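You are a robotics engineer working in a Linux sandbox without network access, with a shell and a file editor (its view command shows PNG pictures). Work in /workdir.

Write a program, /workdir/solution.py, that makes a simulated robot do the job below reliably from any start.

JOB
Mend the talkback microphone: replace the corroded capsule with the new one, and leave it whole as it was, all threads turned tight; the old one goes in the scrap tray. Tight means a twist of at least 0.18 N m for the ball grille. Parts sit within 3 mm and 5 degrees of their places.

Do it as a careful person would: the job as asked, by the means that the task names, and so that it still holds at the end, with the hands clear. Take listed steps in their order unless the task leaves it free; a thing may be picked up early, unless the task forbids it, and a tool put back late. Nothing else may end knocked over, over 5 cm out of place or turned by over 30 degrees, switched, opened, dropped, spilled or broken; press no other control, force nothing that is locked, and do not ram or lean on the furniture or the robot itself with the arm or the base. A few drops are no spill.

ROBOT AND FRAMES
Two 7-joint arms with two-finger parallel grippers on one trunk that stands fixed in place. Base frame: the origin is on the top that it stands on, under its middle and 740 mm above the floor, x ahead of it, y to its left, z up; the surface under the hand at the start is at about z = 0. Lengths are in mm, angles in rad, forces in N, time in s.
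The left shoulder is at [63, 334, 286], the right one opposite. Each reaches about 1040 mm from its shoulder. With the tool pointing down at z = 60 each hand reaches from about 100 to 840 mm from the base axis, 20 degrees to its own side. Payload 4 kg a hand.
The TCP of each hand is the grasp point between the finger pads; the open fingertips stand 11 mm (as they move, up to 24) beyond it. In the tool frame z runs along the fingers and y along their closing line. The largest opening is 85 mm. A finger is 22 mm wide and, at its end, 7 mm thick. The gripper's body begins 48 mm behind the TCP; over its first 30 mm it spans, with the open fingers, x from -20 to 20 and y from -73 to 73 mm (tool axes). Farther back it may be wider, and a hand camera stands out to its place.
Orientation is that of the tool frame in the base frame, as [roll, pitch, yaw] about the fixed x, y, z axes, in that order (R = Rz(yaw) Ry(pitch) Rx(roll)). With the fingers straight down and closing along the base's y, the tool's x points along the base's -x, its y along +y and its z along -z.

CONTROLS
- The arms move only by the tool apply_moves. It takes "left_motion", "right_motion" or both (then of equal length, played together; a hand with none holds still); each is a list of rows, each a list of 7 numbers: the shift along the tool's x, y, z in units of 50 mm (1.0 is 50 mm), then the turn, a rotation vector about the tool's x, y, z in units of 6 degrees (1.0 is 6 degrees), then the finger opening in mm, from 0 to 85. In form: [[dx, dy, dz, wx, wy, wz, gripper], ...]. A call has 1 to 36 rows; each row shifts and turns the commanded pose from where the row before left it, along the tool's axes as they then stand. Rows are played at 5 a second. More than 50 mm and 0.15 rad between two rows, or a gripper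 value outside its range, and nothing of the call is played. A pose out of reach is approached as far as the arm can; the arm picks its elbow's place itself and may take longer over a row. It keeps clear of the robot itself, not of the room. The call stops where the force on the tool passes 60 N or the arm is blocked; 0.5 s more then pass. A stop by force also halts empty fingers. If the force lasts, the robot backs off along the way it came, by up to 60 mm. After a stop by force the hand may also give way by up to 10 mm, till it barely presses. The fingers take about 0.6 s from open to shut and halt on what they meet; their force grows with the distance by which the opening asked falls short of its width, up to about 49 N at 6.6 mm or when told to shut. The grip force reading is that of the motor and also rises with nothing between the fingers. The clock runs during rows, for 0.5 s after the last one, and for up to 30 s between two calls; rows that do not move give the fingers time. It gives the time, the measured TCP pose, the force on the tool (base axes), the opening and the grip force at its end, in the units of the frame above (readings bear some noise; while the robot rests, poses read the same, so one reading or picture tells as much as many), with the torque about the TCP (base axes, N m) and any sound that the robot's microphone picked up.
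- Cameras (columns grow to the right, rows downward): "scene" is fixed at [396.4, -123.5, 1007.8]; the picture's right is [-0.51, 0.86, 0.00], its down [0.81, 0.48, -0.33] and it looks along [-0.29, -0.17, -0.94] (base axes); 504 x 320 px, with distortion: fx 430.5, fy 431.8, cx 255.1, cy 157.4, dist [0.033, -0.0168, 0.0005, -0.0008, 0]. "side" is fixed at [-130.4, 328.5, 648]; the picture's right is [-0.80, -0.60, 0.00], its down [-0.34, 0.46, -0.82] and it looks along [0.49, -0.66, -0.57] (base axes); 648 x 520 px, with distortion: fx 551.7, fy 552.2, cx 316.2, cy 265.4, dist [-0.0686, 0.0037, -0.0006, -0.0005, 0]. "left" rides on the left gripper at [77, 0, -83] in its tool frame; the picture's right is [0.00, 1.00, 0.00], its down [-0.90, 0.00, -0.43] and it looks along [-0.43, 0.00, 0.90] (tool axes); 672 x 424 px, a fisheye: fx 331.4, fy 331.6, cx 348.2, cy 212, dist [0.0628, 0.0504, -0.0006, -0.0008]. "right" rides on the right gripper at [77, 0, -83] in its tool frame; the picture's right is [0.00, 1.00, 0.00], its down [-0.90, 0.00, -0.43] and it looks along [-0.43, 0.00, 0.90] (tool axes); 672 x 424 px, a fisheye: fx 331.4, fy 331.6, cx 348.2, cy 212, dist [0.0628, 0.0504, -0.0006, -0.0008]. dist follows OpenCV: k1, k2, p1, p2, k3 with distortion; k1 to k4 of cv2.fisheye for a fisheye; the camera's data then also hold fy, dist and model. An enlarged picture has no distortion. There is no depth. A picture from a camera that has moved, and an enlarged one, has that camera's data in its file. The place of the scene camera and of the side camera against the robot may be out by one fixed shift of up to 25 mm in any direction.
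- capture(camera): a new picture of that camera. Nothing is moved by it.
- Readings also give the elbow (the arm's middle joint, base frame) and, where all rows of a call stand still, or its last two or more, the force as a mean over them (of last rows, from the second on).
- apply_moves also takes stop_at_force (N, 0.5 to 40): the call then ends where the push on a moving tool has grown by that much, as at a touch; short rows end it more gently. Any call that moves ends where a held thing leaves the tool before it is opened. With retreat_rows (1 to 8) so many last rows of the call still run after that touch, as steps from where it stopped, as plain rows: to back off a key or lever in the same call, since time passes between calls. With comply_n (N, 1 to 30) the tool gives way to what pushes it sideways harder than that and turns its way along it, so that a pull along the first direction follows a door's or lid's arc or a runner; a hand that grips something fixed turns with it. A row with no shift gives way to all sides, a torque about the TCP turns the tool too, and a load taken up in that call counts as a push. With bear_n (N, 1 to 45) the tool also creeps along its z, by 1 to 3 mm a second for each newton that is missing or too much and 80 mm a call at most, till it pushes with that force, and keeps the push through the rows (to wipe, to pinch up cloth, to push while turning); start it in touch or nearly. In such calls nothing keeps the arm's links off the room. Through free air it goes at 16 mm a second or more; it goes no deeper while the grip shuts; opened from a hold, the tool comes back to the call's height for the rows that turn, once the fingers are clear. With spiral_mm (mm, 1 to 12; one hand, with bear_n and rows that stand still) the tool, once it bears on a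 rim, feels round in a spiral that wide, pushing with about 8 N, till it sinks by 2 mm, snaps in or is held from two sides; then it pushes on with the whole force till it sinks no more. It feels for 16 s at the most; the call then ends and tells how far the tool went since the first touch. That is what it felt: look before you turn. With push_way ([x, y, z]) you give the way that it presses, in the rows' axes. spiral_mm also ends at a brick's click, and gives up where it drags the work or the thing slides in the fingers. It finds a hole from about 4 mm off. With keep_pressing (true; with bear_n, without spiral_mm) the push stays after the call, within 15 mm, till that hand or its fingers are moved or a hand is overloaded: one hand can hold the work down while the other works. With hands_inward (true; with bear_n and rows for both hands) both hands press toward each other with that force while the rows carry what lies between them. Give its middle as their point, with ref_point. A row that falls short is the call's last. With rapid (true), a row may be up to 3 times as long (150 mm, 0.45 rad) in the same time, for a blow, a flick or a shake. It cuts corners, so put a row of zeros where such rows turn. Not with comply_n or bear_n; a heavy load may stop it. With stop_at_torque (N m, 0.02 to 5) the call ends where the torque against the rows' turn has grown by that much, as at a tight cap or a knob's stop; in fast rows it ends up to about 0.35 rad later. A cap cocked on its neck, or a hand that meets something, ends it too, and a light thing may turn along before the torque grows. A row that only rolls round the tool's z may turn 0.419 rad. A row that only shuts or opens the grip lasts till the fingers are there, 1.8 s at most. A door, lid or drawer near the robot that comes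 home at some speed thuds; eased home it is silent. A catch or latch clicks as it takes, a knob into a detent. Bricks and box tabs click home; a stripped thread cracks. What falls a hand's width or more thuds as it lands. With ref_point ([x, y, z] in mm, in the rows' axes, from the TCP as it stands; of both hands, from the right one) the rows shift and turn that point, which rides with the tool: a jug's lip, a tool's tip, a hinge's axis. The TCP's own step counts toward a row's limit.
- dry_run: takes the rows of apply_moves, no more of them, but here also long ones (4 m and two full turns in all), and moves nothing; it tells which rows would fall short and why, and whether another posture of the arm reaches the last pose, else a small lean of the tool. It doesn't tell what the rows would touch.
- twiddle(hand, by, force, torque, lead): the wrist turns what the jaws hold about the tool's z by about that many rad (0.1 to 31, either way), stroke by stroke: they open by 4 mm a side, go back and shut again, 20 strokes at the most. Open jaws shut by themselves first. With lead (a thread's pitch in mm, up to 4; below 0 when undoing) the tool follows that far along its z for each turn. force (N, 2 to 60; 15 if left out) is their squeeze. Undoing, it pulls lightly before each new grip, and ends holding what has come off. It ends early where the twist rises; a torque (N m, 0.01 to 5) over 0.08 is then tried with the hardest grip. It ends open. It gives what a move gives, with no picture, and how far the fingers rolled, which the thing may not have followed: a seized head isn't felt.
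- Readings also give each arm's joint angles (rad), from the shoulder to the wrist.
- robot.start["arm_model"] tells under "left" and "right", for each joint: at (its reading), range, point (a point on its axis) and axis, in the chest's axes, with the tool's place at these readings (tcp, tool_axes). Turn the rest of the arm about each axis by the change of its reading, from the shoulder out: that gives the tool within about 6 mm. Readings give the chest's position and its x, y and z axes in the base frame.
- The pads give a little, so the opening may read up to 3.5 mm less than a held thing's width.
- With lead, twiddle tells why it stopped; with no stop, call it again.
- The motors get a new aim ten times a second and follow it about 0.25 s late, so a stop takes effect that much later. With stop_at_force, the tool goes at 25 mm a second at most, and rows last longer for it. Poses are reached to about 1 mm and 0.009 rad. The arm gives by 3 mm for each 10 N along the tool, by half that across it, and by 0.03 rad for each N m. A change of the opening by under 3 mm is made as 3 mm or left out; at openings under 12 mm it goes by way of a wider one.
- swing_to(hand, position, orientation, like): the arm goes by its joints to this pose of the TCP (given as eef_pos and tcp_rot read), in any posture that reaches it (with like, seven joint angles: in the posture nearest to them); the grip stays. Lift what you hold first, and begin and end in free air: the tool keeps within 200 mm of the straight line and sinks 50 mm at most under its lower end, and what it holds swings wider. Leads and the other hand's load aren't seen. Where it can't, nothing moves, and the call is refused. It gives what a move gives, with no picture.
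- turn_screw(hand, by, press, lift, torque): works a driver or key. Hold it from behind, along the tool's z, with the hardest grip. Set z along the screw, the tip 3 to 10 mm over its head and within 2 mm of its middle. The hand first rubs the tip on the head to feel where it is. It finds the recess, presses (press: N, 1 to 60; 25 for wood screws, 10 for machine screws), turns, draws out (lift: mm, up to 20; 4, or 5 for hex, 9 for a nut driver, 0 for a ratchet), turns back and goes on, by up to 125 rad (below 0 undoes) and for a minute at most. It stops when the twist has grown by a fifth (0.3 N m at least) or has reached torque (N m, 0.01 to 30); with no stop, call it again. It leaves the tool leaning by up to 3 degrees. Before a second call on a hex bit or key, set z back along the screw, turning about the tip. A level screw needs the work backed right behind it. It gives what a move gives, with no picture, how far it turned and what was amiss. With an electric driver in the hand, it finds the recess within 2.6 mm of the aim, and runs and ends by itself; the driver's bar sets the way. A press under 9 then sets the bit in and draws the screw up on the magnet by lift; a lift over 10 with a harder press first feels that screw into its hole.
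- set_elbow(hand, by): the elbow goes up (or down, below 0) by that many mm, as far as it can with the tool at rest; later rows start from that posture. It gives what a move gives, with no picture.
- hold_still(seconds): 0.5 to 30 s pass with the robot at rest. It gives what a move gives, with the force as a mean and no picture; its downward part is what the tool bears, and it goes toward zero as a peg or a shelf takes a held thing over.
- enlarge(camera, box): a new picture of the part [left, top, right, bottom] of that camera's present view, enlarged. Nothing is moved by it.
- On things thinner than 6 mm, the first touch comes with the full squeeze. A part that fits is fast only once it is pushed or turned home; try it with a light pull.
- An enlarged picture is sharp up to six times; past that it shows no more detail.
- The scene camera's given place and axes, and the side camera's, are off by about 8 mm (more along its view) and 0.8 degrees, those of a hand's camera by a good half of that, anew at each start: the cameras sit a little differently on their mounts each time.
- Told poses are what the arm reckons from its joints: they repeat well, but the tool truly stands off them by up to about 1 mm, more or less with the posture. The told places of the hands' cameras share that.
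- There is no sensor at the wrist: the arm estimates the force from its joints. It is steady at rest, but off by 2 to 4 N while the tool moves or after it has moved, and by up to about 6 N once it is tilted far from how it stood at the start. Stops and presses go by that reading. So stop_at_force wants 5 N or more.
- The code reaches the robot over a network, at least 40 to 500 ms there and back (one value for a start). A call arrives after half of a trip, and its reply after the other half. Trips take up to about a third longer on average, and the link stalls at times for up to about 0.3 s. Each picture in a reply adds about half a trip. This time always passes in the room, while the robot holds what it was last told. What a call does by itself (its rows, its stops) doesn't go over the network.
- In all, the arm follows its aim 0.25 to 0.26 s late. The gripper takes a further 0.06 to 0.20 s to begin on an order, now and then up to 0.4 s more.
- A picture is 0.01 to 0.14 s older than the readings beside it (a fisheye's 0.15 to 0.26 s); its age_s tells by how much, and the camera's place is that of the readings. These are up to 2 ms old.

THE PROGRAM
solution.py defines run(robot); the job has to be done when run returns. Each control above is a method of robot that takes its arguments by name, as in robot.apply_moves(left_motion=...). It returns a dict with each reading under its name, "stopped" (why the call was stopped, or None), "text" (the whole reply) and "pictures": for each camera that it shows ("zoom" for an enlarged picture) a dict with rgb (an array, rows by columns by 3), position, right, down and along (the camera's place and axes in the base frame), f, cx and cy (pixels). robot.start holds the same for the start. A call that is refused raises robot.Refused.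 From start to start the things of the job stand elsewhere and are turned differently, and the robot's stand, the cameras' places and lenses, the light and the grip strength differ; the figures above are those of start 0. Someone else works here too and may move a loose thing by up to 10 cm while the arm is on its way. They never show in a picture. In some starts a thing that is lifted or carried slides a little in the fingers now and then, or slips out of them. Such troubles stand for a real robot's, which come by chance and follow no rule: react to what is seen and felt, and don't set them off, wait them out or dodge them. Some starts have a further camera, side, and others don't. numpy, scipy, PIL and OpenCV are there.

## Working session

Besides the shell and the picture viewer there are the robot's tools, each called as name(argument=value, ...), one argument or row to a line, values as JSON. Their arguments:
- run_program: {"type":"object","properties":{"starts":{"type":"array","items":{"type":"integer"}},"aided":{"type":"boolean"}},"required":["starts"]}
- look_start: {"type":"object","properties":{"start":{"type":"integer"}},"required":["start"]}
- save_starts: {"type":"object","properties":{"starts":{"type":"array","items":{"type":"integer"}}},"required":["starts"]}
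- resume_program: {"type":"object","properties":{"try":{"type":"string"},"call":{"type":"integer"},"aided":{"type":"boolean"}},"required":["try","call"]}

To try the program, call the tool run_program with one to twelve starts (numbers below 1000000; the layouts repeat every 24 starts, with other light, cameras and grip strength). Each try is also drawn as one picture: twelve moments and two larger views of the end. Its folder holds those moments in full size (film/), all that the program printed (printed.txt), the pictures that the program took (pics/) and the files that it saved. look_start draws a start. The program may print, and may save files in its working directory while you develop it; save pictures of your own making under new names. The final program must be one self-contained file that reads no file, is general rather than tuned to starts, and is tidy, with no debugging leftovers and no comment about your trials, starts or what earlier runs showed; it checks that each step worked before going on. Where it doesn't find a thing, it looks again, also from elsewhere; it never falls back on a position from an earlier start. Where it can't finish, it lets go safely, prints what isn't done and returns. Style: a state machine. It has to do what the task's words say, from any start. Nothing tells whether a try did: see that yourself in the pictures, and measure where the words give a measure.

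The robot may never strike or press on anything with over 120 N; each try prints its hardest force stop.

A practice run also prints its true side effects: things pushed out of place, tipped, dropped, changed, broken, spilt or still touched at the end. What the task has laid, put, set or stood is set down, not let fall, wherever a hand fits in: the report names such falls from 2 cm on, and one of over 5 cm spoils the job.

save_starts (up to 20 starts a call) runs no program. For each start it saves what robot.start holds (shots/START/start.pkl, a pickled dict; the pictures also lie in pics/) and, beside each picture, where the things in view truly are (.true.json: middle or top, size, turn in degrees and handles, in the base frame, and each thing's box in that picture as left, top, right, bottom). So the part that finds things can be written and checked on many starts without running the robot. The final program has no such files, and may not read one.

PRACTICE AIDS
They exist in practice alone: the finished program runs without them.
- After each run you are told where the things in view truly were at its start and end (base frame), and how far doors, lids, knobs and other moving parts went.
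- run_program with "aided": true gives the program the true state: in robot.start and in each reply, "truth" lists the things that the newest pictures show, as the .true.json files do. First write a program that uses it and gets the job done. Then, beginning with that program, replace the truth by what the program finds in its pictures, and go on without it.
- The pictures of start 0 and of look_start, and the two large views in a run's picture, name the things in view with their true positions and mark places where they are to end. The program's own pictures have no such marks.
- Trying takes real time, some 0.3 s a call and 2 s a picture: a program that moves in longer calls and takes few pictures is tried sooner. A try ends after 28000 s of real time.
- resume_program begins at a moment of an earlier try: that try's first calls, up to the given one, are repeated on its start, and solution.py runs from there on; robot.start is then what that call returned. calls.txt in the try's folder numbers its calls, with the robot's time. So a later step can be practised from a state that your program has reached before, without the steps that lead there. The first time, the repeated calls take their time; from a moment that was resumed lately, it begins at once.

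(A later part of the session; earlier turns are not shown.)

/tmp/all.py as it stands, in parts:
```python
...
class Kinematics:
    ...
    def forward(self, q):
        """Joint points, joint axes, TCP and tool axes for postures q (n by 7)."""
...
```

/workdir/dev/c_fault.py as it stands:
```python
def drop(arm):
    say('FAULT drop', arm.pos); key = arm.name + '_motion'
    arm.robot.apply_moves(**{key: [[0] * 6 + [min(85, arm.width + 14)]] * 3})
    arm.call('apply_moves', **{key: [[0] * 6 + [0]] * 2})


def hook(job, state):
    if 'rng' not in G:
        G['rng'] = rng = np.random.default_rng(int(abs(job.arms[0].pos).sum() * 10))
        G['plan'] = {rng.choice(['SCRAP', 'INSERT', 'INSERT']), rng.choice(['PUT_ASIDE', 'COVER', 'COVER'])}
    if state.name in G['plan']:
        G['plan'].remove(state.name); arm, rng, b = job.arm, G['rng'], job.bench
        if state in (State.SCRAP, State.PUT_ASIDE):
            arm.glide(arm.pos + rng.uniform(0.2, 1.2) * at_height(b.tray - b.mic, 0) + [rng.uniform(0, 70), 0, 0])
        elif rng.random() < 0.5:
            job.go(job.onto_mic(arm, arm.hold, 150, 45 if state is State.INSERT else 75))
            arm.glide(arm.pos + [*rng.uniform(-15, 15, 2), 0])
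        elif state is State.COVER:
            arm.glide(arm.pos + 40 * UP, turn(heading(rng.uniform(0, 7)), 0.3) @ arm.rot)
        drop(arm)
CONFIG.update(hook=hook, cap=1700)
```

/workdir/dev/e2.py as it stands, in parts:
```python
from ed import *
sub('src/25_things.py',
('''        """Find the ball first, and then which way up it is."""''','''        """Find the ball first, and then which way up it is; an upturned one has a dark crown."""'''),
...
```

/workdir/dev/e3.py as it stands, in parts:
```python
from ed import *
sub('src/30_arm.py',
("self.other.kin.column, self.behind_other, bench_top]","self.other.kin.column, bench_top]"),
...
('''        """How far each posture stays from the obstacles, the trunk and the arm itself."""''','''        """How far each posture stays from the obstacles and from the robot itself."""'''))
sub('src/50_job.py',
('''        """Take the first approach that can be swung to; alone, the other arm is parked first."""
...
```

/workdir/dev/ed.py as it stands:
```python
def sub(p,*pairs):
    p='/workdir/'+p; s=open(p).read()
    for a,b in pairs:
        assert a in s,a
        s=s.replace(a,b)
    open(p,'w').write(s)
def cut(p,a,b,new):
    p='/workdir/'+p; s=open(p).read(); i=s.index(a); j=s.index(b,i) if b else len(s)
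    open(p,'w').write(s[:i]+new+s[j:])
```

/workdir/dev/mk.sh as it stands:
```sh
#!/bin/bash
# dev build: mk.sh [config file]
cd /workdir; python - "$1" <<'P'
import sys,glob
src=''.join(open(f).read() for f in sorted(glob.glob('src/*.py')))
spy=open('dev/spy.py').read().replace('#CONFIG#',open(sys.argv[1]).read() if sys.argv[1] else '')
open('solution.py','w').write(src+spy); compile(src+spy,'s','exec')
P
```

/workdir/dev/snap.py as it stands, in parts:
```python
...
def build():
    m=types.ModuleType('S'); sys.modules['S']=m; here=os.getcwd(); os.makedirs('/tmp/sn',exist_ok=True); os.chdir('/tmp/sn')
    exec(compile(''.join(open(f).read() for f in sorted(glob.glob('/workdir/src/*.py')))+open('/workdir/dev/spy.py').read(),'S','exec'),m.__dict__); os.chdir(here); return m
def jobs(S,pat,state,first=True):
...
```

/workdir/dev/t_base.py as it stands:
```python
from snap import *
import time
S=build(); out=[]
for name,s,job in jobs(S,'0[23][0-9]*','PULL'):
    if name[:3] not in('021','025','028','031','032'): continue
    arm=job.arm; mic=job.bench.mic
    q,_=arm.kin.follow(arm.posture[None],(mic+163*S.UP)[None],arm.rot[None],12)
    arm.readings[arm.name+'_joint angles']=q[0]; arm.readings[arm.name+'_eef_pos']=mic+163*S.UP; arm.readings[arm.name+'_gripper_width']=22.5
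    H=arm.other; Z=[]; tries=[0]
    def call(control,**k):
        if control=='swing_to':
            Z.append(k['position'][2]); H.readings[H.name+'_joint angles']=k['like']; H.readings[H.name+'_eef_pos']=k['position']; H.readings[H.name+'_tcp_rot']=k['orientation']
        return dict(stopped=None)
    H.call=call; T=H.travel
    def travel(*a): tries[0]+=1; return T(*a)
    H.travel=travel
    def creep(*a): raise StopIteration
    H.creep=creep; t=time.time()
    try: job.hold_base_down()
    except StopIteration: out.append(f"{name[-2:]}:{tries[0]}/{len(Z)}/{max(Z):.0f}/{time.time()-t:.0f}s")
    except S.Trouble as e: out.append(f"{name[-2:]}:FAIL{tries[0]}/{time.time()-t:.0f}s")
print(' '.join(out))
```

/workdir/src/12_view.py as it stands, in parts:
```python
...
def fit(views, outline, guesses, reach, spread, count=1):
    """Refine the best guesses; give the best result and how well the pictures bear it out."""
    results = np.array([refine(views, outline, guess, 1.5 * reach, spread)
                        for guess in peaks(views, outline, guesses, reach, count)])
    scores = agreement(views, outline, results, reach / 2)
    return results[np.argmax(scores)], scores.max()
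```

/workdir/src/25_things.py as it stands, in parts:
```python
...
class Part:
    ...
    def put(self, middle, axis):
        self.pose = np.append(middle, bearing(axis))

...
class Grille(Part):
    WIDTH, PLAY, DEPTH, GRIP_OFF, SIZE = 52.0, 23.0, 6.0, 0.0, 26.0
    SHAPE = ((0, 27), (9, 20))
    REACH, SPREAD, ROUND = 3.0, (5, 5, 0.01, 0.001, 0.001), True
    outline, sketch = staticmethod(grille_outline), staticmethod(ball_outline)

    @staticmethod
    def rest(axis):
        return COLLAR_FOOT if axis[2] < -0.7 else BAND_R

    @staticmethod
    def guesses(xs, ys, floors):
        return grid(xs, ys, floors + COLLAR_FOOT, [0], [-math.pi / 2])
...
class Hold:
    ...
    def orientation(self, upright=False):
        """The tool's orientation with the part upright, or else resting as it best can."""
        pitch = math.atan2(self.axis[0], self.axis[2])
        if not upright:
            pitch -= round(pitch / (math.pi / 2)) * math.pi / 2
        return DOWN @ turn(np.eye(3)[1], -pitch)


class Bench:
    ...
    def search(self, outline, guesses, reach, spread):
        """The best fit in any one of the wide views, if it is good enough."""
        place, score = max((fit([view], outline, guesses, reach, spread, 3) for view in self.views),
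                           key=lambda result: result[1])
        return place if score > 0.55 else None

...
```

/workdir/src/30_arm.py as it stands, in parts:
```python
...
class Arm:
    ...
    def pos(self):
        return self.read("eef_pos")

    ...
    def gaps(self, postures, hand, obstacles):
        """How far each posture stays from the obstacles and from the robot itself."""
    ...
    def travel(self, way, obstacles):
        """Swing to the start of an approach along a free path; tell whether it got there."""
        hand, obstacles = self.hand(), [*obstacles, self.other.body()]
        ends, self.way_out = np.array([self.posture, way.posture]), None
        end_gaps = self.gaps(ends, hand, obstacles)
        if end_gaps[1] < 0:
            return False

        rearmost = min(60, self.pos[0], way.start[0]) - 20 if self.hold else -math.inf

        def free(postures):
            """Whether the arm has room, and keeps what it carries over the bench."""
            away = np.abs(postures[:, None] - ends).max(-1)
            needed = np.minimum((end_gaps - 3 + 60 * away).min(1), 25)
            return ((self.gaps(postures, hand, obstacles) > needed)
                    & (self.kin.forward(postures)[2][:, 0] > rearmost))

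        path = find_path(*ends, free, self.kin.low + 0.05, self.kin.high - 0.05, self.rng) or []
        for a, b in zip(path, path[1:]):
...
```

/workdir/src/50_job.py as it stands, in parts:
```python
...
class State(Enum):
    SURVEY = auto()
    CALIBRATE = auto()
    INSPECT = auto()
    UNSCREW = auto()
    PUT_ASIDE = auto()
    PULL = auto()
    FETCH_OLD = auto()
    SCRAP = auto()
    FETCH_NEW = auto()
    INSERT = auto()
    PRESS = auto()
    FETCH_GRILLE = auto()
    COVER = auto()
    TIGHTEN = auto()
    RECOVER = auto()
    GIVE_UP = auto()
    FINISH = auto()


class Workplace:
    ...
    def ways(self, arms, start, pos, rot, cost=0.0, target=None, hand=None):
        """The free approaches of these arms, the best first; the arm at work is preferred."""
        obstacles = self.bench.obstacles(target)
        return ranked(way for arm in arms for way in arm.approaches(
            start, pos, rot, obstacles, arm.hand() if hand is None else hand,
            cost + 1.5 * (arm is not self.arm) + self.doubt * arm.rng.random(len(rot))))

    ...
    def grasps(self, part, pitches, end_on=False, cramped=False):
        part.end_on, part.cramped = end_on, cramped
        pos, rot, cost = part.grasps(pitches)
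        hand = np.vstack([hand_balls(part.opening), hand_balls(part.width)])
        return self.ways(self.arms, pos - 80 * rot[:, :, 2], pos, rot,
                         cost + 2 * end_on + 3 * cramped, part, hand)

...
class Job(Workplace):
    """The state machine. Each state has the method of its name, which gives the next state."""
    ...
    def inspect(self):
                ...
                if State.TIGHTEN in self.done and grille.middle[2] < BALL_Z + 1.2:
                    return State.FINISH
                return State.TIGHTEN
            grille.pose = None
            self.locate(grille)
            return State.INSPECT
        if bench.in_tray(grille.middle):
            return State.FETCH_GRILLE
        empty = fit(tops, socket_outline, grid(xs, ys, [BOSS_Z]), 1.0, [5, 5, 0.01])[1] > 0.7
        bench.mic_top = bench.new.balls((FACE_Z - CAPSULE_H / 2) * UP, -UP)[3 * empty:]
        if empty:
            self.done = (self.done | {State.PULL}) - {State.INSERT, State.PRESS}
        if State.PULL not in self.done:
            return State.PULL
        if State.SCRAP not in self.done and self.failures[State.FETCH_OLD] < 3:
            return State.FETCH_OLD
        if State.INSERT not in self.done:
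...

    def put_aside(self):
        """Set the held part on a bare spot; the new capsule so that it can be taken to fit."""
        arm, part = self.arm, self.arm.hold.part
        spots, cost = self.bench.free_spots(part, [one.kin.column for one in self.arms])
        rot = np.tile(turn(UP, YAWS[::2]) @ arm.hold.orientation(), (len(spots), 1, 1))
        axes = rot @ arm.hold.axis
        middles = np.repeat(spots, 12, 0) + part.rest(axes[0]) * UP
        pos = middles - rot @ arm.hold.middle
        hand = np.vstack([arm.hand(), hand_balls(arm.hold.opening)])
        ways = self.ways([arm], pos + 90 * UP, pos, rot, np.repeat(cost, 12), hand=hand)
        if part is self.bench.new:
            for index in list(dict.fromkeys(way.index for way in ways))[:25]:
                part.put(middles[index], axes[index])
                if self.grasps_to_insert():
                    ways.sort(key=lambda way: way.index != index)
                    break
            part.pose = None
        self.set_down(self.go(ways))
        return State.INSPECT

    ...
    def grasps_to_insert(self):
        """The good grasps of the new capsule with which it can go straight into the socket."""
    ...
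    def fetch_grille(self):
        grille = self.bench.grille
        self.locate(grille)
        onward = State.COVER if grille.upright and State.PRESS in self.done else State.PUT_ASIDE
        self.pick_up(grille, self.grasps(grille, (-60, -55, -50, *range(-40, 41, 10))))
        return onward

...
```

```bash
cd /workdir && python - <<'E'
import glob,re,numpy as np
R={0:[],1:[]}
for f in sorted(glob.glob('runs/0[23]*/log.txt')):
    if f[5:8] in('022','023','024','026','029'): continue
    z={'new':0,'corroded':146}
    for l in open(f):
        m=re.search(r'truth (new|corroded) capsule \[[^,]+,[^,]+, ([\d.]+)',l)
        if m: z[m[1]]=float(m[2])
        if 'fit inspect socket_outline' in l: R[int(any(140<v<156 for v in z.values()))].append(float(re.search(r'score (-?[\d.]+)',l)[1]))
print('empty',sorted(R[0])[:6],'full',sorted(R[1])[-6:])
E
cd dev && cat > e4.py <<'E'
from ed import *
sub('src/30_arm.py',
('''            """Whether the arm has room, and keeps what it carries over the bench."""
''','''            """Whether the arm has room, stays low, and keeps what it carries over the bench."""
'''),
("""            return ((self.gaps(postures, hand, obstacles) > needed)
                    & (self.kin.forward(postures)[2][:, 0] > rearmost))
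""","""            x, _, z = self.kin.forward(postures)[2].T
            return (self.gaps(postures, hand, obstacles) > needed) & (x > rearmost) & (z < highest)
"""),
("""if self.hold else -math.inf
""","""if self.hold else -math.inf
        highest = max(650, self.pos[2] + 50)
"""))
sub('src/50_job.py',
("[5, 5, 0.01])[1] > 0.7","[5, 5, 0.01])[1] > 0.48"),
('''"""Set the held part on a bare spot; the new capsule so that it can be taken to fit."""''','''"""Set the held part on a bare spot, turned so that it can be taken again to fit it."""'''),
("""        if part is self.bench.new:
            for index in list(dict.fromkeys(way.index for way in ways))[:25]:
                part.put(middles[index], axes[index])
                if self.grasps_to_insert():
                    ways.sort(key=lambda way: way.index != index)
                    break
            part.pose = None
""","""        for index in list(dict.fromkeys(way.index for way in ways))[:30]:
            part.put(middles[index], axes[index])
            if self.well_placed(part):
                ways.sort(key=lambda way: way.index != index)
                break
        part.pose = None
"""),
("""    def put_aside(self):
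""","""    def well_placed(self, part):
        \"\"\"Whether a grasp leads on from here: into the socket, or to a grille that stands.\"\"\"
        if part is self.bench.new:
            return bool(self.grasps_to_insert())
        if part is self.bench.old or part.standing:
            return True
        return any(way.score < 9 for way in self.grasps(part, Grille.PITCHES[:3]))

    def put_aside(self):
"""),
("self.grasps(grille, (-60, -55, -50, *range(-40, 41, 10)))","self.grasps(grille, grille.PITCHES)"))
sub('src/25_things.py',
("""    SHAPE = ((0, 27), (9, 20))
""","""    SHAPE = ((0, 27), (9, 20))
    PITCHES = (-60, -55, -50, *range(-40, 41, 10))
"""))
E
python e4.py && cd .. && cat > dev/t_well.py <<'E'
from snap import *
import time
S=build(); out=[]
for name,s,job in jobs(S,'032*','PUT_ASIDE',first=False):
    arm=job.arm
    if arm.hold.part is not job.bench.grille or abs((arm.hold.orientation()@arm.hold.axis)[2])>.7: continue
    n=[0]; W=job.well_placed; ok=[False]
    def wp(p): n[0]+=1; ok[0]=W(p); return ok[0]
    job.well_placed=wp
    def go(ways): raise StopIteration(ways[0])
    job.go=go; t=time.time()
    try: S.Job.put_aside(job)
    except StopIteration as e: w=e.value; out.append(f"{name[-2:]}:{n[0]}{'' if ok[0] else '!'}/{time.time()-t:.0f}s")
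print(' '.join(out))
E
timeout 280 python dev/t_base.py & timeout 500 python dev/t_well.py; wait
```

```text
empty [0.03, 0.09, 0.12, 0.12, 0.2, 0.64] full [0.27, 0.27, 0.27, 0.28, 0.28, 0.62]
48:6/8/601/18s 50:1/1/95/1s 52:1/3/177/1s 57:1/3/172/1s 59:1/3/188/1s 62:1/4/190/1s 69:1/3/186/1s 70:1/3/185/1s 73:1/4/401/1s 75:1/5/373/2s 53:1/3/185/1s 55:1/4/219/1s 56:1/3/183/1s 58:1/4/219/1s 60:1/3/172/1s 61:1/3/184/1s 63:1/3/254/0s 65:1/7/480/2s 78:2/5/187/5s 88:1/3/187/1s 90:1/4/170/1s 91:1/3/173/1s 68:1/6/417/1s 71:1/3/186/1s 72:8/5/471/21s 74:1/2/123/1s 76:1/3/175/1s 77:1/3/186/1s 80:1/6/406/1s 82:1/5/175/1s 92:5/1/101/13s 93:1/3/187/1s 02:2/4/598/6s 02:2/8/533/5s 68:1/6/417/2s 71:1/3/186/1s 74:1/3/113/1s 76:1/4/175/1s 80:1/3/174/1s 82:1/5/171/1s 93:1/3/187/1s
71:3/3s 71:5/4s 71:2/2s 71:2/2s 71:10/9s 71:1/2s 71:2/2s 71:7/6s 71:4/3s 71:5/5s 71:4/3s 71:13/11s 71:3/3s 74:9/7s 74:2/2s 74:22/16s 74:3/3s 74:2/2s 74:4/3s 74:21/13s 74:10/8s 74:10/7s 74:2/2s 74:1/1s 74:1/1s 76:1/1s 76:3/3s 76:2/2s 76:1/1s 82:30!/20s 82:5/3s 82:4/3s 82:3/3s 82:7/5s 82:20/12s 82:2/2s 82:2/2s 82:1/1s 82:30!/18s 82:1/1s 93:3/3s
```

```bash
cd /workdir && n=$(grep -n "fit inspect socket_outline.*score 0.62" runs/028_start82/log.txt | cut -d: -f1); head -n $((n+3)) runs/028_start82/log.txt | grep "truth new\|STATE\|socket_outline" | tail -9 | cut -c1-130; python - <<'E'
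import glob,re
for f in sorted(glob.glob('runs/0[23]*/log.txt')):
    if f[5:8] in('022','023','024','026','029'): continue
    z={'new':0,'corroded':146}; st=[]
    for l in open(f):
        m=re.search(r'truth (new|corroded) capsule \[[^,]+,[^,]+, ([\d.]+)',l)
        if m: z[m[1]]=float(m[2])
        if 'STATE' in l: st.append(l.split()[3])
        if 'fit inspect socket_outline' in l and not any(140<v<156 for v in z.values()) and float(re.search(r'score (-?[\d.]+)',l)[1])<.5: print(f[5:16],l.split()[1],z,st[-4:])
E
```

```text
  532.9 #312       truth new capsule [279.0, 237.0, 169.0] -139.0 34
  535.7 #313       truth new capsule [235.0, 252.0, 186.0] -109.0 14
  537.6 #314       truth new capsule [204.0, 200.0, 194.0] -96.0 0
  538.4 #315       truth new capsule [205.0, 214.0, 195.0] -96.0 0
  539.9 #316       truth new capsule [206.0, 213.0, 153.0] -84.0 0
  541.3 #317 STATE RECOVER mic [204.53 199.62   0.  ]
  549.2 #320 STATE INSPECT mic [204.53 199.62   0.  ]
  579.3 #342     fit inspect socket_outline [72, 75] [204.54 199.66 136.  ] score 0.62 cpu 0.0
  579.3 #342 STATE FETCH_NEW mic [204.49 199.3    0.  ]
032_start76 #502 {'new': 12.0, 'corroded': 21.0} ['INSPECT', 'FETCH_NEW', 'INSERT', 'INSPECT']
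032_start76 #613 {'new': 12.0, 'corroded': 21.0} ['PRESS', 'FETCH_GRILLE', 'PUT_ASIDE', 'INSPECT']
032_start76 #660 {'new': 12.0, 'corroded': 21.0} ['INSPECT', 'FETCH_GRILLE', 'PUT_ASIDE', 'INSPECT']
032_start76 #707 {'new': 12.0, 'corroded': 21.0} ['INSPECT', 'FETCH_GRILLE', 'PUT_ASIDE', 'INSPECT']
032_start76 #766 {'new': 12.0, 'corroded': 21.0} ['INSPECT', 'FETCH_GRILLE', 'PUT_ASIDE', 'INSPECT']
```

```bash
cd /workdir && dev/mk.sh dev/c_fault.py && awk 'length>100' src/*.py | wc -l
```

```text
0
```

run_program(
  starts=[71,74,82,102,113,114,116,120],
  aided=true,
)

```text
start 71: the program ran to its end; ended at 1727 s after 976 calls; force stops 0; side effects: mr dead was dropped, not set down; picture: runs/033_start71/film.png
truly, at the start (base frame, mm): new capsule middle [294.0, 544.0, 12.0], turned 1.0 degrees; ball grille middle [255.0, 250.0, 156.0], turned -90.0 degrees; scrap top [215.0, 55.0, 4.0], turned -70.0 degrees; microphone leaflet middle [417.0, 222.0, 143.0], turned -91.0 degrees; scrap tray middle [215.0, 55.0, 13.0], turned -70.0 degrees; maple block middle [660.0, -40.0, 135.0], turned 90.0 degrees; blue patch plug middle [380.0, -136.0, 7.0], turned 2.0 degrees; blue patch plug middle [340.0, -136.0, 7.0], turned 2.0 degrees; purple patch plug middle [420.0, -136.0, 7.0], turned 2.0 degrees; yellow patch plug middle [300.0, -136.0, 7.0], turned 2.0 degrees; purple patch plug middle [460.0, -136.0, 7.0], turned 2.0 degrees; middle fret middle [565.0, 300.0, 146.0], slid to 0.0 (shut 0.0, open 2.0); talkback microphone middle [255.0, 250.0, 68.0], turned -90.0 degrees; yellow patch plug middle [260.0, -136.0, 7.0], turned 2.0 degrees; guitar neck middle [565.0, 300.0, 133.0], turned 90.0 degrees; green patch plug middle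 [380.0, 635.0, 7.0], turned -178.0 degrees
truly, at the end (base frame, mm): new capsule middle [255.0, 250.0, 146.0], turned -106.0 degrees; ball grille middle [255.0, 250.0, 156.0], turned 105.0 degrees; corroded capsule middle [241.0, 52.0, 15.0], turned -91.0 degrees; scrap top [216.0, 55.0, 4.0], turned -70.0 degrees; red patch plug middle [260.0, 635.0, 7.0], turned -178.0 degrees
truly, parts that move: middle fret slides from 0 (shut) to 2 (open) mm: 0 at the start, 0 to 0 on the way, 0 at the end; fret press lever turns from 0 (shut) to 100 (open) degrees: -0 at the start, -0 to -0 on the way, -0 at the end; fret press ram slides from 0 (shut) to 25 (open) mm: 0 at the start, 0 to 0 on the way, 0 at the end
SCRAP: the right hand has lost its load
FETCH_OLD: the corroded capsule is not in sight
COVER: the right hand has lost its load
The microphone is mended.
survey calibrate unscrew put_aside pull scrap! recover fetch_old scrap fetch_old scrap fetch_old! recover fetch_old fetch_new put_aside fetch_new insert press fetch_grille cover! recover fetch_grille put_aside fetch_grille put_aside fetch_grille cover tighten finish

start 74: the program ran to its end; ended at 1577 s after 925 calls; force stops 0; side effects: none; picture: runs/033_start74/film.png
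truly, at the start (base frame, mm): new capsule middle [303.0, 526.0, 12.0], turned 134.0 degrees; ball grille middle [255.0, 250.0, 156.0], turned -90.0 degrees; scrap top [221.0, 59.0, 4.0], turned -89.0 degrees; fret press lever middle [700.0, 340.0, 470.0], turned to -0.0 degrees (shut 0.0, open 100.0); middle fret middle [565.0, 300.0, 146.0], slid to 0.0 (shut 0.0, open 2.0); microphone leaflet middle [415.0, 308.0, 143.0], turned -91.0 degrees; guitar neck middle [565.0, 300.0, 133.0], turned 90.0 degrees; fret press ram middle [731.0, 300.0, 271.0], slid to 0.0 (shut 0.0, open 25.0); maple block middle [660.0, -40.0, 135.0], turned 90.0 degrees; scrap tray middle [221.0, 59.0, 13.0], turned -89.0 degrees; talkback microphone middle [255.0, 250.0, 68.0], turned -90.0 degrees; blue patch plug middle [380.0, -136.0, 7.0], turned 2.0 degrees; blue patch plug middle [340.0, -136.0, 7.0], turned 2.0 degrees; purple patch plug middle [420.0, -136.0, 7.0], turned 2.0 degrees; yellow patch plug middle [300.0, -136.0, 7.0], turned 2.0 degrees; purple patch plug middle [460.0, -136.0, 7.0], turned 2.0 degrees
truly, at the end (base frame, mm): new capsule middle [254.0, 251.0, 147.0], turned -124.0 degrees; ball grille middle [254.0, 251.0, 156.0], turned -155.0 degrees; corroded capsule middle [220.0, 61.0, 21.0], turned -103.0 degrees; scrap top [219.0, 61.0, 4.0], turned -89.0 degrees; red patch plug middle [260.0, 635.0, 7.0], turned -178.0 degrees
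truly, parts that move: fret press lever turns from 0 (shut) to 100 (open) degrees: -0 at the start, -0 to -0 on the way, -0 at the end; middle fret slides from 0 (shut) to 2 (open) mm: 0 at the start, 0 to 0 on the way, 0 at the end; fret press ram slides from 0 (shut) to 25 (open) mm: 0 at the start, 0 to 0 on the way, 0 at the end
INSERT: the left hand has lost its load
COVER: the right hand has lost its load
The microphone is mended.
survey calibrate unscrew put_aside pull scrap fetch_old fetch_new insert! recover fetch_new put_aside fetch_new insert press fetch_grille cover! recover fetch_grille put_aside fetch_grille put_aside fetch_grille put_aside fetch_grille put_aside fetch_grille cover tighten finish

start 82: the program ran to its end; ended at 1538 s after 946 calls; force stops 0; side effects: none; picture: runs/033_start82/film.png
truly, at the start (base frame, mm): new capsule middle [247.0, 312.0, 12.0], turned -174.0 degrees; ball grille middle [205.0, 200.0, 156.0], turned -90.0 degrees; scrap top [185.0, 1.0, 4.0], turned -92.0 degrees; microphone leaflet middle [369.0, 219.0, 143.0], turned -93.0 degrees; middle fret middle [515.0, 250.0, 146.0], slid to 0.0 (shut 0.0, open 2.0); guitar neck middle [515.0, 250.0, 133.0], turned 90.0 degrees; maple block middle [610.0, -90.0, 135.0], turned 90.0 degrees; fret press lever middle [650.0, 290.0, 470.0], turned to -0.0 degrees (shut 0.0, open 100.0); fret press ram middle [681.0, 250.0, 271.0], slid to 0.0 (shut 0.0, open 25.0); green patch plug middle [330.0, 585.0, 7.0], turned -178.0 degrees; scrap tray middle [185.0, 1.0, 13.0], turned -92.0 degrees; talkback microphone middle [205.0, 200.0, 68.0], turned -90.0 degrees; green patch plug middle [290.0, 585.0, 7.0], turned -178.0 degrees; polishing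 cloth middle [649.0, 647.0, 121.0], its own corners [[734.0, 763.0, 121.0], [538.0, 734.0, 121.0], [566.0, 538.0, 121.0], [761.0, 566.0, 121.0]], 100% lying open; red patch plug middle [250.0, 585.0, 7.0], turned -178.0 degrees; purple patch plug middle [370.0, -186.0, 7.0], turned 2.0 degrees
truly, at the end (base frame, mm): new capsule middle [205.0, 200.0, 146.0], turned 165.0 degrees; ball grille middle [205.0, 200.0, 156.0], turned 85.0 degrees; corroded capsule middle [187.0, -1.0, 21.0], turned -107.0 degrees; scrap top [185.0, -3.0, 4.0], turned -92.0 degrees; red patch plug middle [210.0, 585.0, 7.0], turned -178.0 degrees; red patch lead middle [231.0, 709.0, 3.0]; red patch plug middle [250.0, 585.0, 7.0], turned -178.0 degrees
truly, parts that move: middle fret slides from 0 (shut) to 2 (open) mm: 0 at the start, 0 to 0 on the way, 0 at the end; fret press lever turns from 0 (shut) to 100 (open) degrees: -0 at the start, -0 to -0 on the way, -0 at the end; fret press ram slides from 0 (shut) to 25 (open) mm: 0 at the start, 0 to 0 on the way, 0 at the end
PUT_ASIDE: the right hand has lost its load
INSERT: the right hand has lost its load
FETCH_GRILLE: the ball grille is no longer in its place
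The microphone is mended.
survey calibrate unscrew put_aside! recover pull scrap fetch_old fetch_new put_aside fetch_new insert! recover fetch_new put_aside fetch_new insert press fetch_grille put_aside fetch_grille put_aside fetch_grille! recover fetch_grille put_aside fetch_grille put_aside fetch_grille put_aside fetch_grille cover tighten finish

start 102: the program ran to its end; ended at 1646 s after 836 calls; force stops 0; side effects: none; picture: runs/033_start102/film.png
truly, at the start (base frame, mm): new capsule middle [226.0, 326.0, 12.0], turned 29.0 degrees; ball grille middle [205.0, 200.0, 156.0], turned -90.0 degrees; scrap top [163.0, 1.0, 4.0], turned -113.0 degrees; middle fret middle [515.0, 250.0, 146.0], slid to 0.0 (shut 0.0, open 2.0); guitar neck middle [515.0, 250.0, 133.0], turned 90.0 degrees; fret press lever middle [650.0, 290.0, 470.0], turned to -0.0 degrees (shut 0.0, open 100.0); fret press ram middle [681.0, 250.0, 271.0], slid to 0.0 (shut 0.0, open 25.0); microphone leaflet middle [366.0, 220.0, 143.0], turned -87.0 degrees; polishing cloth middle [649.0, 647.0, 121.0], its own corners [[734.0, 763.0, 121.0], [538.0, 734.0, 121.0], [566.0, 538.0, 121.0], [761.0, 566.0, 121.0]], 100% lying open; green patch plug middle [330.0, 585.0, 7.0], turned -178.0 degrees; green patch plug middle [290.0, 585.0, 7.0], turned -178.0 degrees; maple block middle [610.0, -90.0, 135.0], turned 90.0 degrees; capsule board middle [218.0, 415.0, 7.0], turned -90.0 degrees; red patch plug middle [250.0, 585.0, 7.0], turned -178.0 degrees; talkback microphone middle [205.0, 200.0, 68.0], turned -90.0 degrees; red patch plug middle [210.0, 585.0, 7.0], turned -178.0 degrees
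truly, at the end (base frame, mm): new capsule middle [204.0, 201.0, 146.0], turned -61.0 degrees; ball grille middle [204.0, 201.0, 156.0], turned 44.0 degrees; corroded capsule middle [163.0, 3.0, 21.0], turned -106.0 degrees; scrap top [163.0, 1.0, 4.0], turned -113.0 degrees; red patch plug middle [210.0, 585.0, 7.0], turned -178.0 degrees; red patch lead middle [231.0, 709.0, 3.0]; red patch plug middle [250.0, 585.0, 7.0], turned -178.0 degrees
truly, parts that move: middle fret slides from 0 (shut) to 2 (open) mm: 0 at the start, 0 to 0 on the way, 0 at the end; fret press lever turns from 0 (shut) to 100 (open) degrees: -0 at the start, -0 to -0 on the way, -0 at the end; fret press ram slides from 0 (shut) to 25 (open) mm: 0 at the start, 0 to 0 on the way, 0 at the end
INSERT: the right hand has lost its load
COVER: the right hand has lost its load
The microphone is mended.
survey calibrate unscrew put_aside pull scrap fetch_old fetch_new insert! recover fetch_new insert press fetch_grille cover! recover fetch_grille put_aside fetch_grille put_aside fetch_grille cover tighten finish

start 113: the program ran to its end; ended at 1210 s after 701 calls; force stops 0; side effects: none; picture: runs/033_start113/film.png
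truly, at the start (base frame, mm): new capsule middle [236.0, 522.0, 12.0], turned 172.0 degrees; ball grille middle [255.0, 250.0, 156.0], turned -90.0 degrees; scrap top [206.0, 52.0, 4.0], turned -70.0 degrees; microphone leaflet middle [413.0, 225.0, 143.0], turned -88.0 degrees; maple block middle [660.0, -40.0, 135.0], turned 90.0 degrees; blue patch plug middle [380.0, -136.0, 7.0], turned 2.0 degrees; scrap tray middle [206.0, 52.0, 13.0], turned -70.0 degrees; blue patch plug middle [340.0, -136.0, 7.0], turned 2.0 degrees; purple patch plug middle [420.0, -136.0, 7.0], turned 2.0 degrees; yellow patch plug middle [300.0, -136.0, 7.0], turned 2.0 degrees; purple patch plug middle [460.0, -136.0, 7.0], turned 2.0 degrees; yellow patch plug middle [260.0, -136.0, 7.0], turned 2.0 degrees; talkback microphone middle [255.0, 250.0, 68.0], turned -90.0 degrees; guitar neck middle [565.0, 300.0, 133.0], turned 90.0 degrees; fret press lever middle [700.0, 340.0, 470.0], turned to -0.0 degrees (shut 0.0, open 100.0); blue patch lead middle [360.0, -259.0, 3.0]
truly, at the end (base frame, mm): new capsule middle [258.0, 251.0, 146.0], turned 120.0 degrees; ball grille middle [258.0, 251.0, 156.0], turned -68.0 degrees; corroded capsule middle [207.0, 51.0, 21.0], turned -61.0 degrees; scrap top [206.0, 50.0, 4.0], turned -70.0 degrees; red patch plug middle [260.0, 635.0, 7.0], turned -178.0 degrees
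truly, parts that move: fret press lever turns from 0 (shut) to 100 (open) degrees: -0 at the start, -0 to -0 on the way, -0 at the end; fret press ram slides from 0 (shut) to 25 (open) mm: 0 at the start, 0 to 0 on the way, 0 at the end; middle fret slides from 0 (shut) to 2 (open) mm: 0 at the start, 0 to 0 on the way, 0 at the end
PUT_ASIDE: the right hand has lost its load
INSERT: the left hand has lost its load
The microphone is mended.
survey calibrate unscrew put_aside! recover pull scrap fetch_old fetch_new put_aside fetch_new insert! recover fetch_new put_aside fetch_new insert press fetch_grille put_aside fetch_grille cover tighten finish

start 114: the program ran to its end; ended at 1152 s after 714 calls; force stops 0; side effects: none; picture: runs/033_start114/film.png
truly, at the start (base frame, mm): new capsule middle [321.0, 464.0, 12.0], turned 38.0 degrees; ball grille middle [255.0, 250.0, 156.0], turned -90.0 degrees; scrap top [236.0, 56.0, 4.0], turned -98.0 degrees; microphone leaflet middle [434.0, 250.0, 143.0], turned -90.0 degrees; middle fret middle [565.0, 300.0, 146.0], slid to 0.0 (shut 0.0, open 2.0); maple block middle [660.0, -40.0, 135.0], turned 90.0 degrees; guitar neck middle [565.0, 300.0, 133.0], turned 90.0 degrees; fret press ram middle [731.0, 300.0, 271.0], slid to 0.0 (shut 0.0, open 25.0); green patch plug middle [380.0, 635.0, 7.0], turned -178.0 degrees; green patch plug middle [340.0, 635.0, 7.0], turned -178.0 degrees; red patch plug middle [300.0, 635.0, 7.0], turned -178.0 degrees; scrap tray middle [236.0, 56.0, 13.0], turned -98.0 degrees; purple patch plug middle [460.0, -136.0, 7.0], turned 2.0 degrees; purple patch plug middle [420.0, -136.0, 7.0], turned 2.0 degrees; talkback microphone middle [255.0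, 250.0, 68.0], turned -90.0 degrees; red patch plug middle [260.0, 635.0, 7.0], turned -178.0 degrees
truly, at the end (base frame, mm): new capsule middle [256.0, 250.0, 146.0], turned 80.0 degrees; ball grille middle [256.0, 250.0, 156.0], turned 118.0 degrees; corroded capsule middle [236.0, 56.0, 21.0], turned -94.0 degrees; scrap top [236.0, 56.0, 4.0], turned -98.0 degrees; red patch plug middle [260.0, 635.0, 7.0], turned -178.0 degrees
truly, parts that move: middle fret slides from 0 (shut) to 2 (open) mm: 0 at the start, 0 to 0 on the way, 0 at the end; fret press ram slides from 0 (shut) to 25 (open) mm: 0 at the start, 0 to 0 on the way, 0 at the end
INSERT: the left hand has lost its load
COVER: the right hand has lost its load
The microphone is mended.
survey calibrate unscrew put_aside pull scrap fetch_old fetch_new insert! recover fetch_new insert press fetch_grille cover! recover fetch_grille put_aside fetch_grille put_aside fetch_grille cover tighten finish

start 116: the program ran to its end; ended at 2019 s after 1311 calls; force stops 0; side effects: none; picture: runs/033_start116/film.png
truly, at the start (base frame, mm): new capsule middle [193.0, 553.0, 12.0], turned 50.0 degrees; ball grille middle [255.0, 250.0, 156.0], turned -90.0 degrees; scrap top [241.0, 43.0, 4.0], turned -61.0 degrees; maple block middle [660.0, -40.0, 135.0], turned 90.0 degrees; scrap tray middle [241.0, 43.0, 13.0], turned -61.0 degrees; blue patch plug middle [380.0, -136.0, 7.0], turned 2.0 degrees; blue patch plug middle [340.0, -136.0, 7.0], turned 2.0 degrees; purple patch plug middle [420.0, -136.0, 7.0], turned 2.0 degrees; yellow patch plug middle [300.0, -136.0, 7.0], turned 2.0 degrees; purple patch plug middle [460.0, -136.0, 7.0], turned 2.0 degrees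; yellow patch plug middle [260.0, -136.0, 7.0], turned 2.0 degrees; middle fret middle [565.0, 300.0, 146.0], slid to 0.0 (shut 0.0, open 2.0); guitar neck middle [565.0, 300.0, 133.0], turned 90.0 degrees; talkback microphone middle [255.0, 250.0, 68.0], turned -90.0 degrees; red patch plug middle [260.0, 635.0, 7.0], turned -178.0 degrees; microphone leaflet middle [430.0, 355.0, 143.0], turned -90.0 degrees
truly, at the end (base frame, mm): new capsule middle [255.0, 250.0, 146.0], turned 46.0 degrees; ball grille middle [255.0, 250.0, 156.0], turned -166.0 degrees; corroded capsule middle [239.0, 44.0, 21.0], turned -139.0 degrees; scrap top [240.0, 42.0, 4.0], turned -62.0 degrees; red patch plug middle [260.0, 635.0, 7.0], turned -178.0 degrees
truly, parts that move: middle fret slides from 0 (shut) to 2 (open) mm: 0 at the start, 0 to 0 on the way, 0 at the end; fret press lever turns from 0 (shut) to 100 (open) degrees: -0 at the start, -0 to -0 on the way, -0 at the end; fret press ram slides from 0 (shut) to 25 (open) mm: 0 at the start, 0 to 0 on the way, 0 at the end
PUT_ASIDE: the right hand has lost its load
FETCH_GRILLE: no free way leads there
FETCH_GRILLE: the ball grille is no longer in its place
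FETCH_GRILLE: no free way leads there
FETCH_GRILLE: the ball grille is no longer in its place
INSERT: the left hand has lost its load
COVER: the part met something above its seat
The microphone is mended.
survey calibrate unscrew put_aside! recover fetch_grille! recover fetch_grille! recover fetch_grille! recover fetch_grille! recover fetch_grille put_aside pull scrap fetch_old fetch_new insert! recover fetch_new insert press fetch_grille put_aside fetch_grille put_aside fetch_grille cover! recover cover tighten finish

start 120: the program ran to its end; ended at 1520 s after 862 calls; force stops 0; side effects: none; picture: runs/033_start120/film.png
truly, at the start (base frame, mm): new capsule middle [192.0, -8.0, 12.0], turned -13.0 degrees; ball grille middle [255.0, -250.0, 156.0], turned -90.0 degrees; scrap top [254.0, -442.0, 4.0], turned -102.0 degrees; middle fret middle [565.0, -200.0, 146.0], slid to 0.0 (shut 0.0, open 2.0); guitar neck middle [565.0, -200.0, 133.0], turned 90.0 degrees; fret press ram middle [731.0, -200.0, 271.0], slid to 0.0 (shut 0.0, open 25.0); fret press lever middle [700.0, -160.0, 470.0], turned to -0.0 degrees (shut 0.0, open 100.0); capsule board middle [283.0, -48.0, 7.0], turned -78.0 degrees; microphone leaflet middle [425.0, -352.0, 143.0], turned -87.0 degrees; talkback microphone middle [255.0, -250.0, 68.0], turned -90.0 degrees; green patch plug middle [380.0, 135.0, 7.0], turned -178.0 degrees; green patch plug middle [340.0, 135.0, 7.0], turned -178.0 degrees; red patch plug middle [300.0, 135.0, 7.0], turned -178.0 degrees; maple block middle [660.0, -540.0, 135.0], turned 90.0 degrees; polishing cloth middle [698.0, 197.0, 121.0], its own corners [[783.0, 313.0, 121.0], [588.0, 285.0, 121.0], [616.0, 88.0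, 121.0], [811.0, 116.0, 121.0]], 100% lying open; red patch plug middle [260.0, 135.0, 7.0], turned -178.0 degrees
truly, at the end (base frame, mm): new capsule middle [257.0, -257.0, 146.0], turned 130.0 degrees; ball grille middle [257.0, -257.0, 156.0], turned 55.0 degrees; corroded capsule middle [283.0, -436.0, 16.0], turned -21.0 degrees; scrap top [254.0, -443.0, 4.0], turned -102.0 degrees; yellow patch plug middle [260.0, -635.0, 7.0], turned 2.0 degrees
truly, parts that move: middle fret slides from 0 (shut) to 2 (open) mm: 0 at the start, 0 to 0 on the way, 0 at the end; fret press ram slides from 0 (shut) to 25 (open) mm: 0 at the start, 0 to 0 on the way, 0 at the end; fret press lever turns from 0 (shut) to 100 (open) degrees: -0 at the start, -0 to -0 on the way, -0 at the end
INSERT: the left hand has lost its load
COVER: the left hand has lost its load
The microphone is mended.
survey calibrate unscrew put_aside pull scrap fetch_old fetch_new put_aside fetch_new insert! recover fetch_new insert press fetch_grille cover! recover fetch_grille put_aside fetch_grille put_aside fetch_grille cover tighten finish
```

```bash
cd /workdir && sed -n '/STATE PRESS/,/STATE FETCH_GRILLE/p' runs/033_start74/log.txt | cut -c1-150 | head -24; grep "truth new" runs/033_start74/log.txt | tail -3; echo == 71; awk '/STATE SCRAP/{f=1} /STATE FETCH_NEW/{f=0} f' runs/033_start71/log.txt | grep "STATE\|FAULT\|truth corr\|TROUBLE\|g4[0-9] \|g2[0-9] \|g3[0-9] \|stopped" | cut -c1-135 | head -48
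```

```text
  653.0 #371 STATE PRESS mic [254.88 250.83   0.  ]
  656.7 #372   r rows2 [0. 0. 0.] 0.00 g0 -> [255.  250.9 234.9] F [-2.72  0.59 -1.35] Tz -0.23 w 0.0 q7 -1.333 el 541  
  659.0 #373   r rows8 [ 0.03  0.13 36.68] 0.00 g0 -> [254.6 250.6 197.4] F [-1.1 -0.2 -0.7] Tz 0.04 w 0.0 q7 -1.293 el 530  
  659.8 #374   r rows1 [ 0.16 -0.33  1.18] 0.00 g0 -> [254.8 250.7 197. ] F [-1.3 -0.5 -0.3] Tz 0.05 w 0.0 q7 -1.293 el 530  
  660.6 #375   r rows1 [ 0.02 -0.15  0.78] 0.00 g0 -> [255.9 250.5 195.7] F [-1.  -0.6  1.3] Tz -0.04 w 0.0 q7 -1.292 el 529  
  661.5 #376   r rows1 [-1.06  0.14 -0.51] 0.00 g0 -> [254.9 251.7 196.6] F [ 0.1 -0.3 -0.5] Tz -0.13 w 0.0 q7 -1.295 el 529  
  662.5 #377   r rows1 [0.36 0.79 0.38] 0.00 g0 -> [254.  250.6 196.2] F [-1.8  0.7 -0.4] Tz -0.15 w 0.0 q7 -1.293 el 530  
  663.3 #378   r rows1 [ 0.69 -0.59 -0.02] 0.00 g0 -> [255.2 250.3 196.3] F [-1.9  0.8 -0.7] Tz -0.04 w 0.0 q7 -1.292 el 530  
  666.6 #379   r rows14 [ 0.05  0.01 16.  ] 0.00 g0 -> [255.4 250.3 187.2] F [-2.3  0.8 -0.6] Tz 0.06 w 0.0 q7 -1.286 el 527 stopped in row 13 (right 
  667.8 #380   r rows3 [0. 0. 1.] 0.00 g0 -> [255.6 250.3 187.2] F [-2.27  0.85  0.89] Tz 0.06 w 0.0 q7 -1.286 el 527  
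  667.8 #380       truth new capsule [255.0, 250.0, 147.0] -75.0 0
  669.0 #381   r rows3 [0. 0. 1.] 0.00 g0 -> [255.6 250.4 187.1] F [-2.39  0.66  2.61] Tz 0.05 w 0.0 q7 -1.286 el 528  
  669.0 #381       truth new capsule [256.0, 250.0, 147.0] -75.0 0
  670.2 #382   r rows3 [0. 0. 1.] 0.00 g0 -> [255.4 250.5 187.1] F [-1.65  0.66  3.95] Tz 0.05 w 0.0 q7 -1.286 el 528  
  670.2 #382       truth new capsule [255.0, 250.0, 147.0] -75.0 0
  671.5 #383   r rows3 [0. 0. 1.] 0.00 g0 -> [255.6 250.7 187.1] F [-2.61  0.18  5.53] Tz 0.04 w 0.0 q7 -1.286 el 528  
  672.7 #384   r rows3 [0. 0. 1.] 0.00 g0 -> [255.7 250.8 187.1] F [-2.97 -0.43  6.95] Tz 0.04 w 0.0 q7 -1.286 el 528  
  672.7 #384       truth new capsule [256.0, 250.0, 147.0] -75.0 0
  673.9 #385   r rows3 [0. 0. 1.] 0.00 g0 -> [255.5 250.8 187. ] F [-2.25 -0.57  8.41] Tz 0.04 w 0.0 q7 -1.288 el 528  
  673.9 #385       truth new capsule [255.0, 250.0, 147.0] -75.0 0
  675.2 #386   r rows3 [0. 0. 1.] 0.00 g0 -> [255.9 250.9 187.1] F [-3.25 -1.2   9.89] Tz 0.05 w 0.0 q7 -1.286 el 528  
  675.2 #386       truth new capsule [256.0, 250.0, 147.0] -75.0 1
  676.4 #387   r rows3 [0. 0. 1.] 0.00 g0 -> [255.8 250.6 187.1] F [-2.12 -0.01 10.95] Tz 0.0 w 0.0 q7 -1.285 el 529  
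  677.6 #388   r rows3 [0.   0.01 1.  ] 0.00 g0 -> [256.  250.9 187.1] F [-2.94 -1.83 13.06] Tz 0.01 w 0.0 q7 -1.285 el 528  
 1404.2 #801       truth new capsule [255.0, 249.0, 147.0] -120.0 0
 1538.7 #900       truth new capsule [254.0, 250.0, 147.0] -123.0 0
 1539.5 #901       truth new capsule [254.0, 251.0, 147.0] -124.0 0
== 71
  311.2 #180 STATE SCRAP mic [255.71 250.11   0.  ]
  313.3 #181       truth corroded capsule [262.0, 42.0, 217.0] -90.0 0
  313.3 #181 FAULT drop [262.1  41.5 234. ]
  314.8 #182   r rows3 [0. 0. 0.] 0.00 g37 -> [262.4  41.7 234. ] F [ 0.   -1.68 -1.23] Tz 0.21 w 37.2 q7 -0.478 el 647  thud
  314.8 #182       truth corroded capsule [41.0, -115.0, 18.0] -8.0 172
  316.2 #183       truth corroded capsule [44.0, -111.0, 17.0] -61.0 180
  316.2 #183 TROUBLE the right hand has lost its load
  316.2 #183 STATE RECOVER mic [255.71 250.11   0.  ]
  323.5 #185 STATE INSPECT mic [255.71 250.11   0.  ]
  344.0 #203 STATE FETCH_OLD mic [255.57 250.14   0.  ]
  381.5 #218   l rows2 [0. 0. 0.] 0.00 g40 -> [293.1 528.9 249.8] F [ 0.46 -0.21 -0.96] Tz 0.0 w 39.9 q7 -1.904 el 706  
  386.2 #222   l rows1 [0.74 0.17 0.04] 0.00 g40 -> [322.7 544.  103.9] F [-0.5  0.   0.4] Tz 0.09 w 39.5 q7 -2.384 el 624  
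  390.3 #223   l rows17 [-0.71  0.17 80.58] -0.00 g40 -> [295.6 544.   28.1] F [ 0.5  0.2 -0.3] Tz 0.06 w 39.5 q7 -2.314 el 589  
  395.1 #227 STATE SCRAP mic [255.57 250.14   0.  ]
  415.4 #234   l rows25 [-10.2    0.04  28.21] 0.00 g0 -> [214.6  55.8  32.3] F [ 0.8 -0.7  0. ] Tz 0.07 w 22.8 q7 -2.454 el 592 stoppe
  416.7 #235   l rows2 [0. 0. 0.] 0.00 g40 -> [214.6  55.8  32.2] F [ 0.6  -0.6  -0.36] Tz 0.06 w 39.1 q7 -2.454 el 592  
  419.5 #236   l rows11 [  51.64   -0.55 -140.94] 0.00 g40 -> [214.2  56.3 182.5] F [-0.2 -0.4 -0.7] Tz -0.12 w 39.1 q7 -2.545 el 664  
  419.5 #236 STATE FETCH_OLD mic [255.57 250.14   0.  ]
  469.6 #260   l rows2 [0. 0. 0.] 0.00 g40 -> [ 122.7 -155.4  250.2] F [-0.22  0.4  -0.73] Tz 0.09 w 39.9 q7 -2.485 el 660  
  478.9 #265   l rows1 [-0.24 -0.23  0.01] 0.00 g40 -> [  86.9 -123.8   98.6] F [-0.3  0.3  0.5] Tz 0.17 w 39.9 q7 -0.672 el 583  
  482.7 #266   l rows16 [-0.13  0.89 79.9 ] 0.00 g40 -> [  47.8 -114.5   29.1] F [0.  1.5 0. ] Tz 0.25 w 39.9 q7 -0.627 el 552  
  485.6 #269       truth corroded capsule [44.0, -113.0, 17.0] -61.0 180
  487.5 #270       truth corroded capsule [83.0, -122.0, 86.0] -61.0 180
  487.5 #270 STATE SCRAP mic [255.57 250.14   0.  ]
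  489.9 #271       truth corroded capsule [120.0, -63.0, 106.0] -88.0 176
  492.5 #272       truth corroded capsule [218.0, 52.0, 171.0] -135.0 180
  493.7 #273       truth corroded capsule [218.0, 52.0, 170.0] -135.0 180
  500.7 #275       truth corroded capsule [217.0, 52.0, 43.0] -135.0 180
  502.1 #276   l rows25 [15.22 -0.14 25.85] 0.00 g0 -> [217.7  46.1  55.3] F [ 0.7 -1.2  1.3] Tz 0.02 w 22.0 q7 0.194 el 585 stopped in
  502.1 #276       truth corroded capsule [217.0, 51.0, 43.0] -135.0 180
  503.6 #277   l rows2 [0. 0. 0.] 0.00 g40 -> [217.6  47.   55.4] F [ 0.78 -0.79 -0.42] Tz 0.05 w 39.9 q7 0.194 el 586  
  503.6 #277       truth corroded capsule [224.0, 52.0, 40.0] -132.0 156
  506.0 #278   l rows9 [ -64.7    -0.26 -110.43] 0.00 g40 -> [217.7  46.  184.2] F [ 0.3  0.3 -1.6] Tz -0.07 w 39.9 q7 0.248 el 645  
  506.0 #278       truth corroded capsule [241.0, 52.0, 16.0] -91.0 90
  506.0 #278 STATE FETCH_OLD mic [255.57 250.14   0.  ]
  762.7 #401 TROUBLE the corroded capsule is not in sight
  762.7 #401 STATE RECOVER mic [255.57 250.14   0.  ]
  773.6 #405 STATE INSPECT mic [255.57 250.14   0.  ]
  806.5 #427 STATE FETCH_OLD mic [255.57 250.     0.  ]
  830.5 #438 STATE INSPECT mic [255.57 250.     0.  ]
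```

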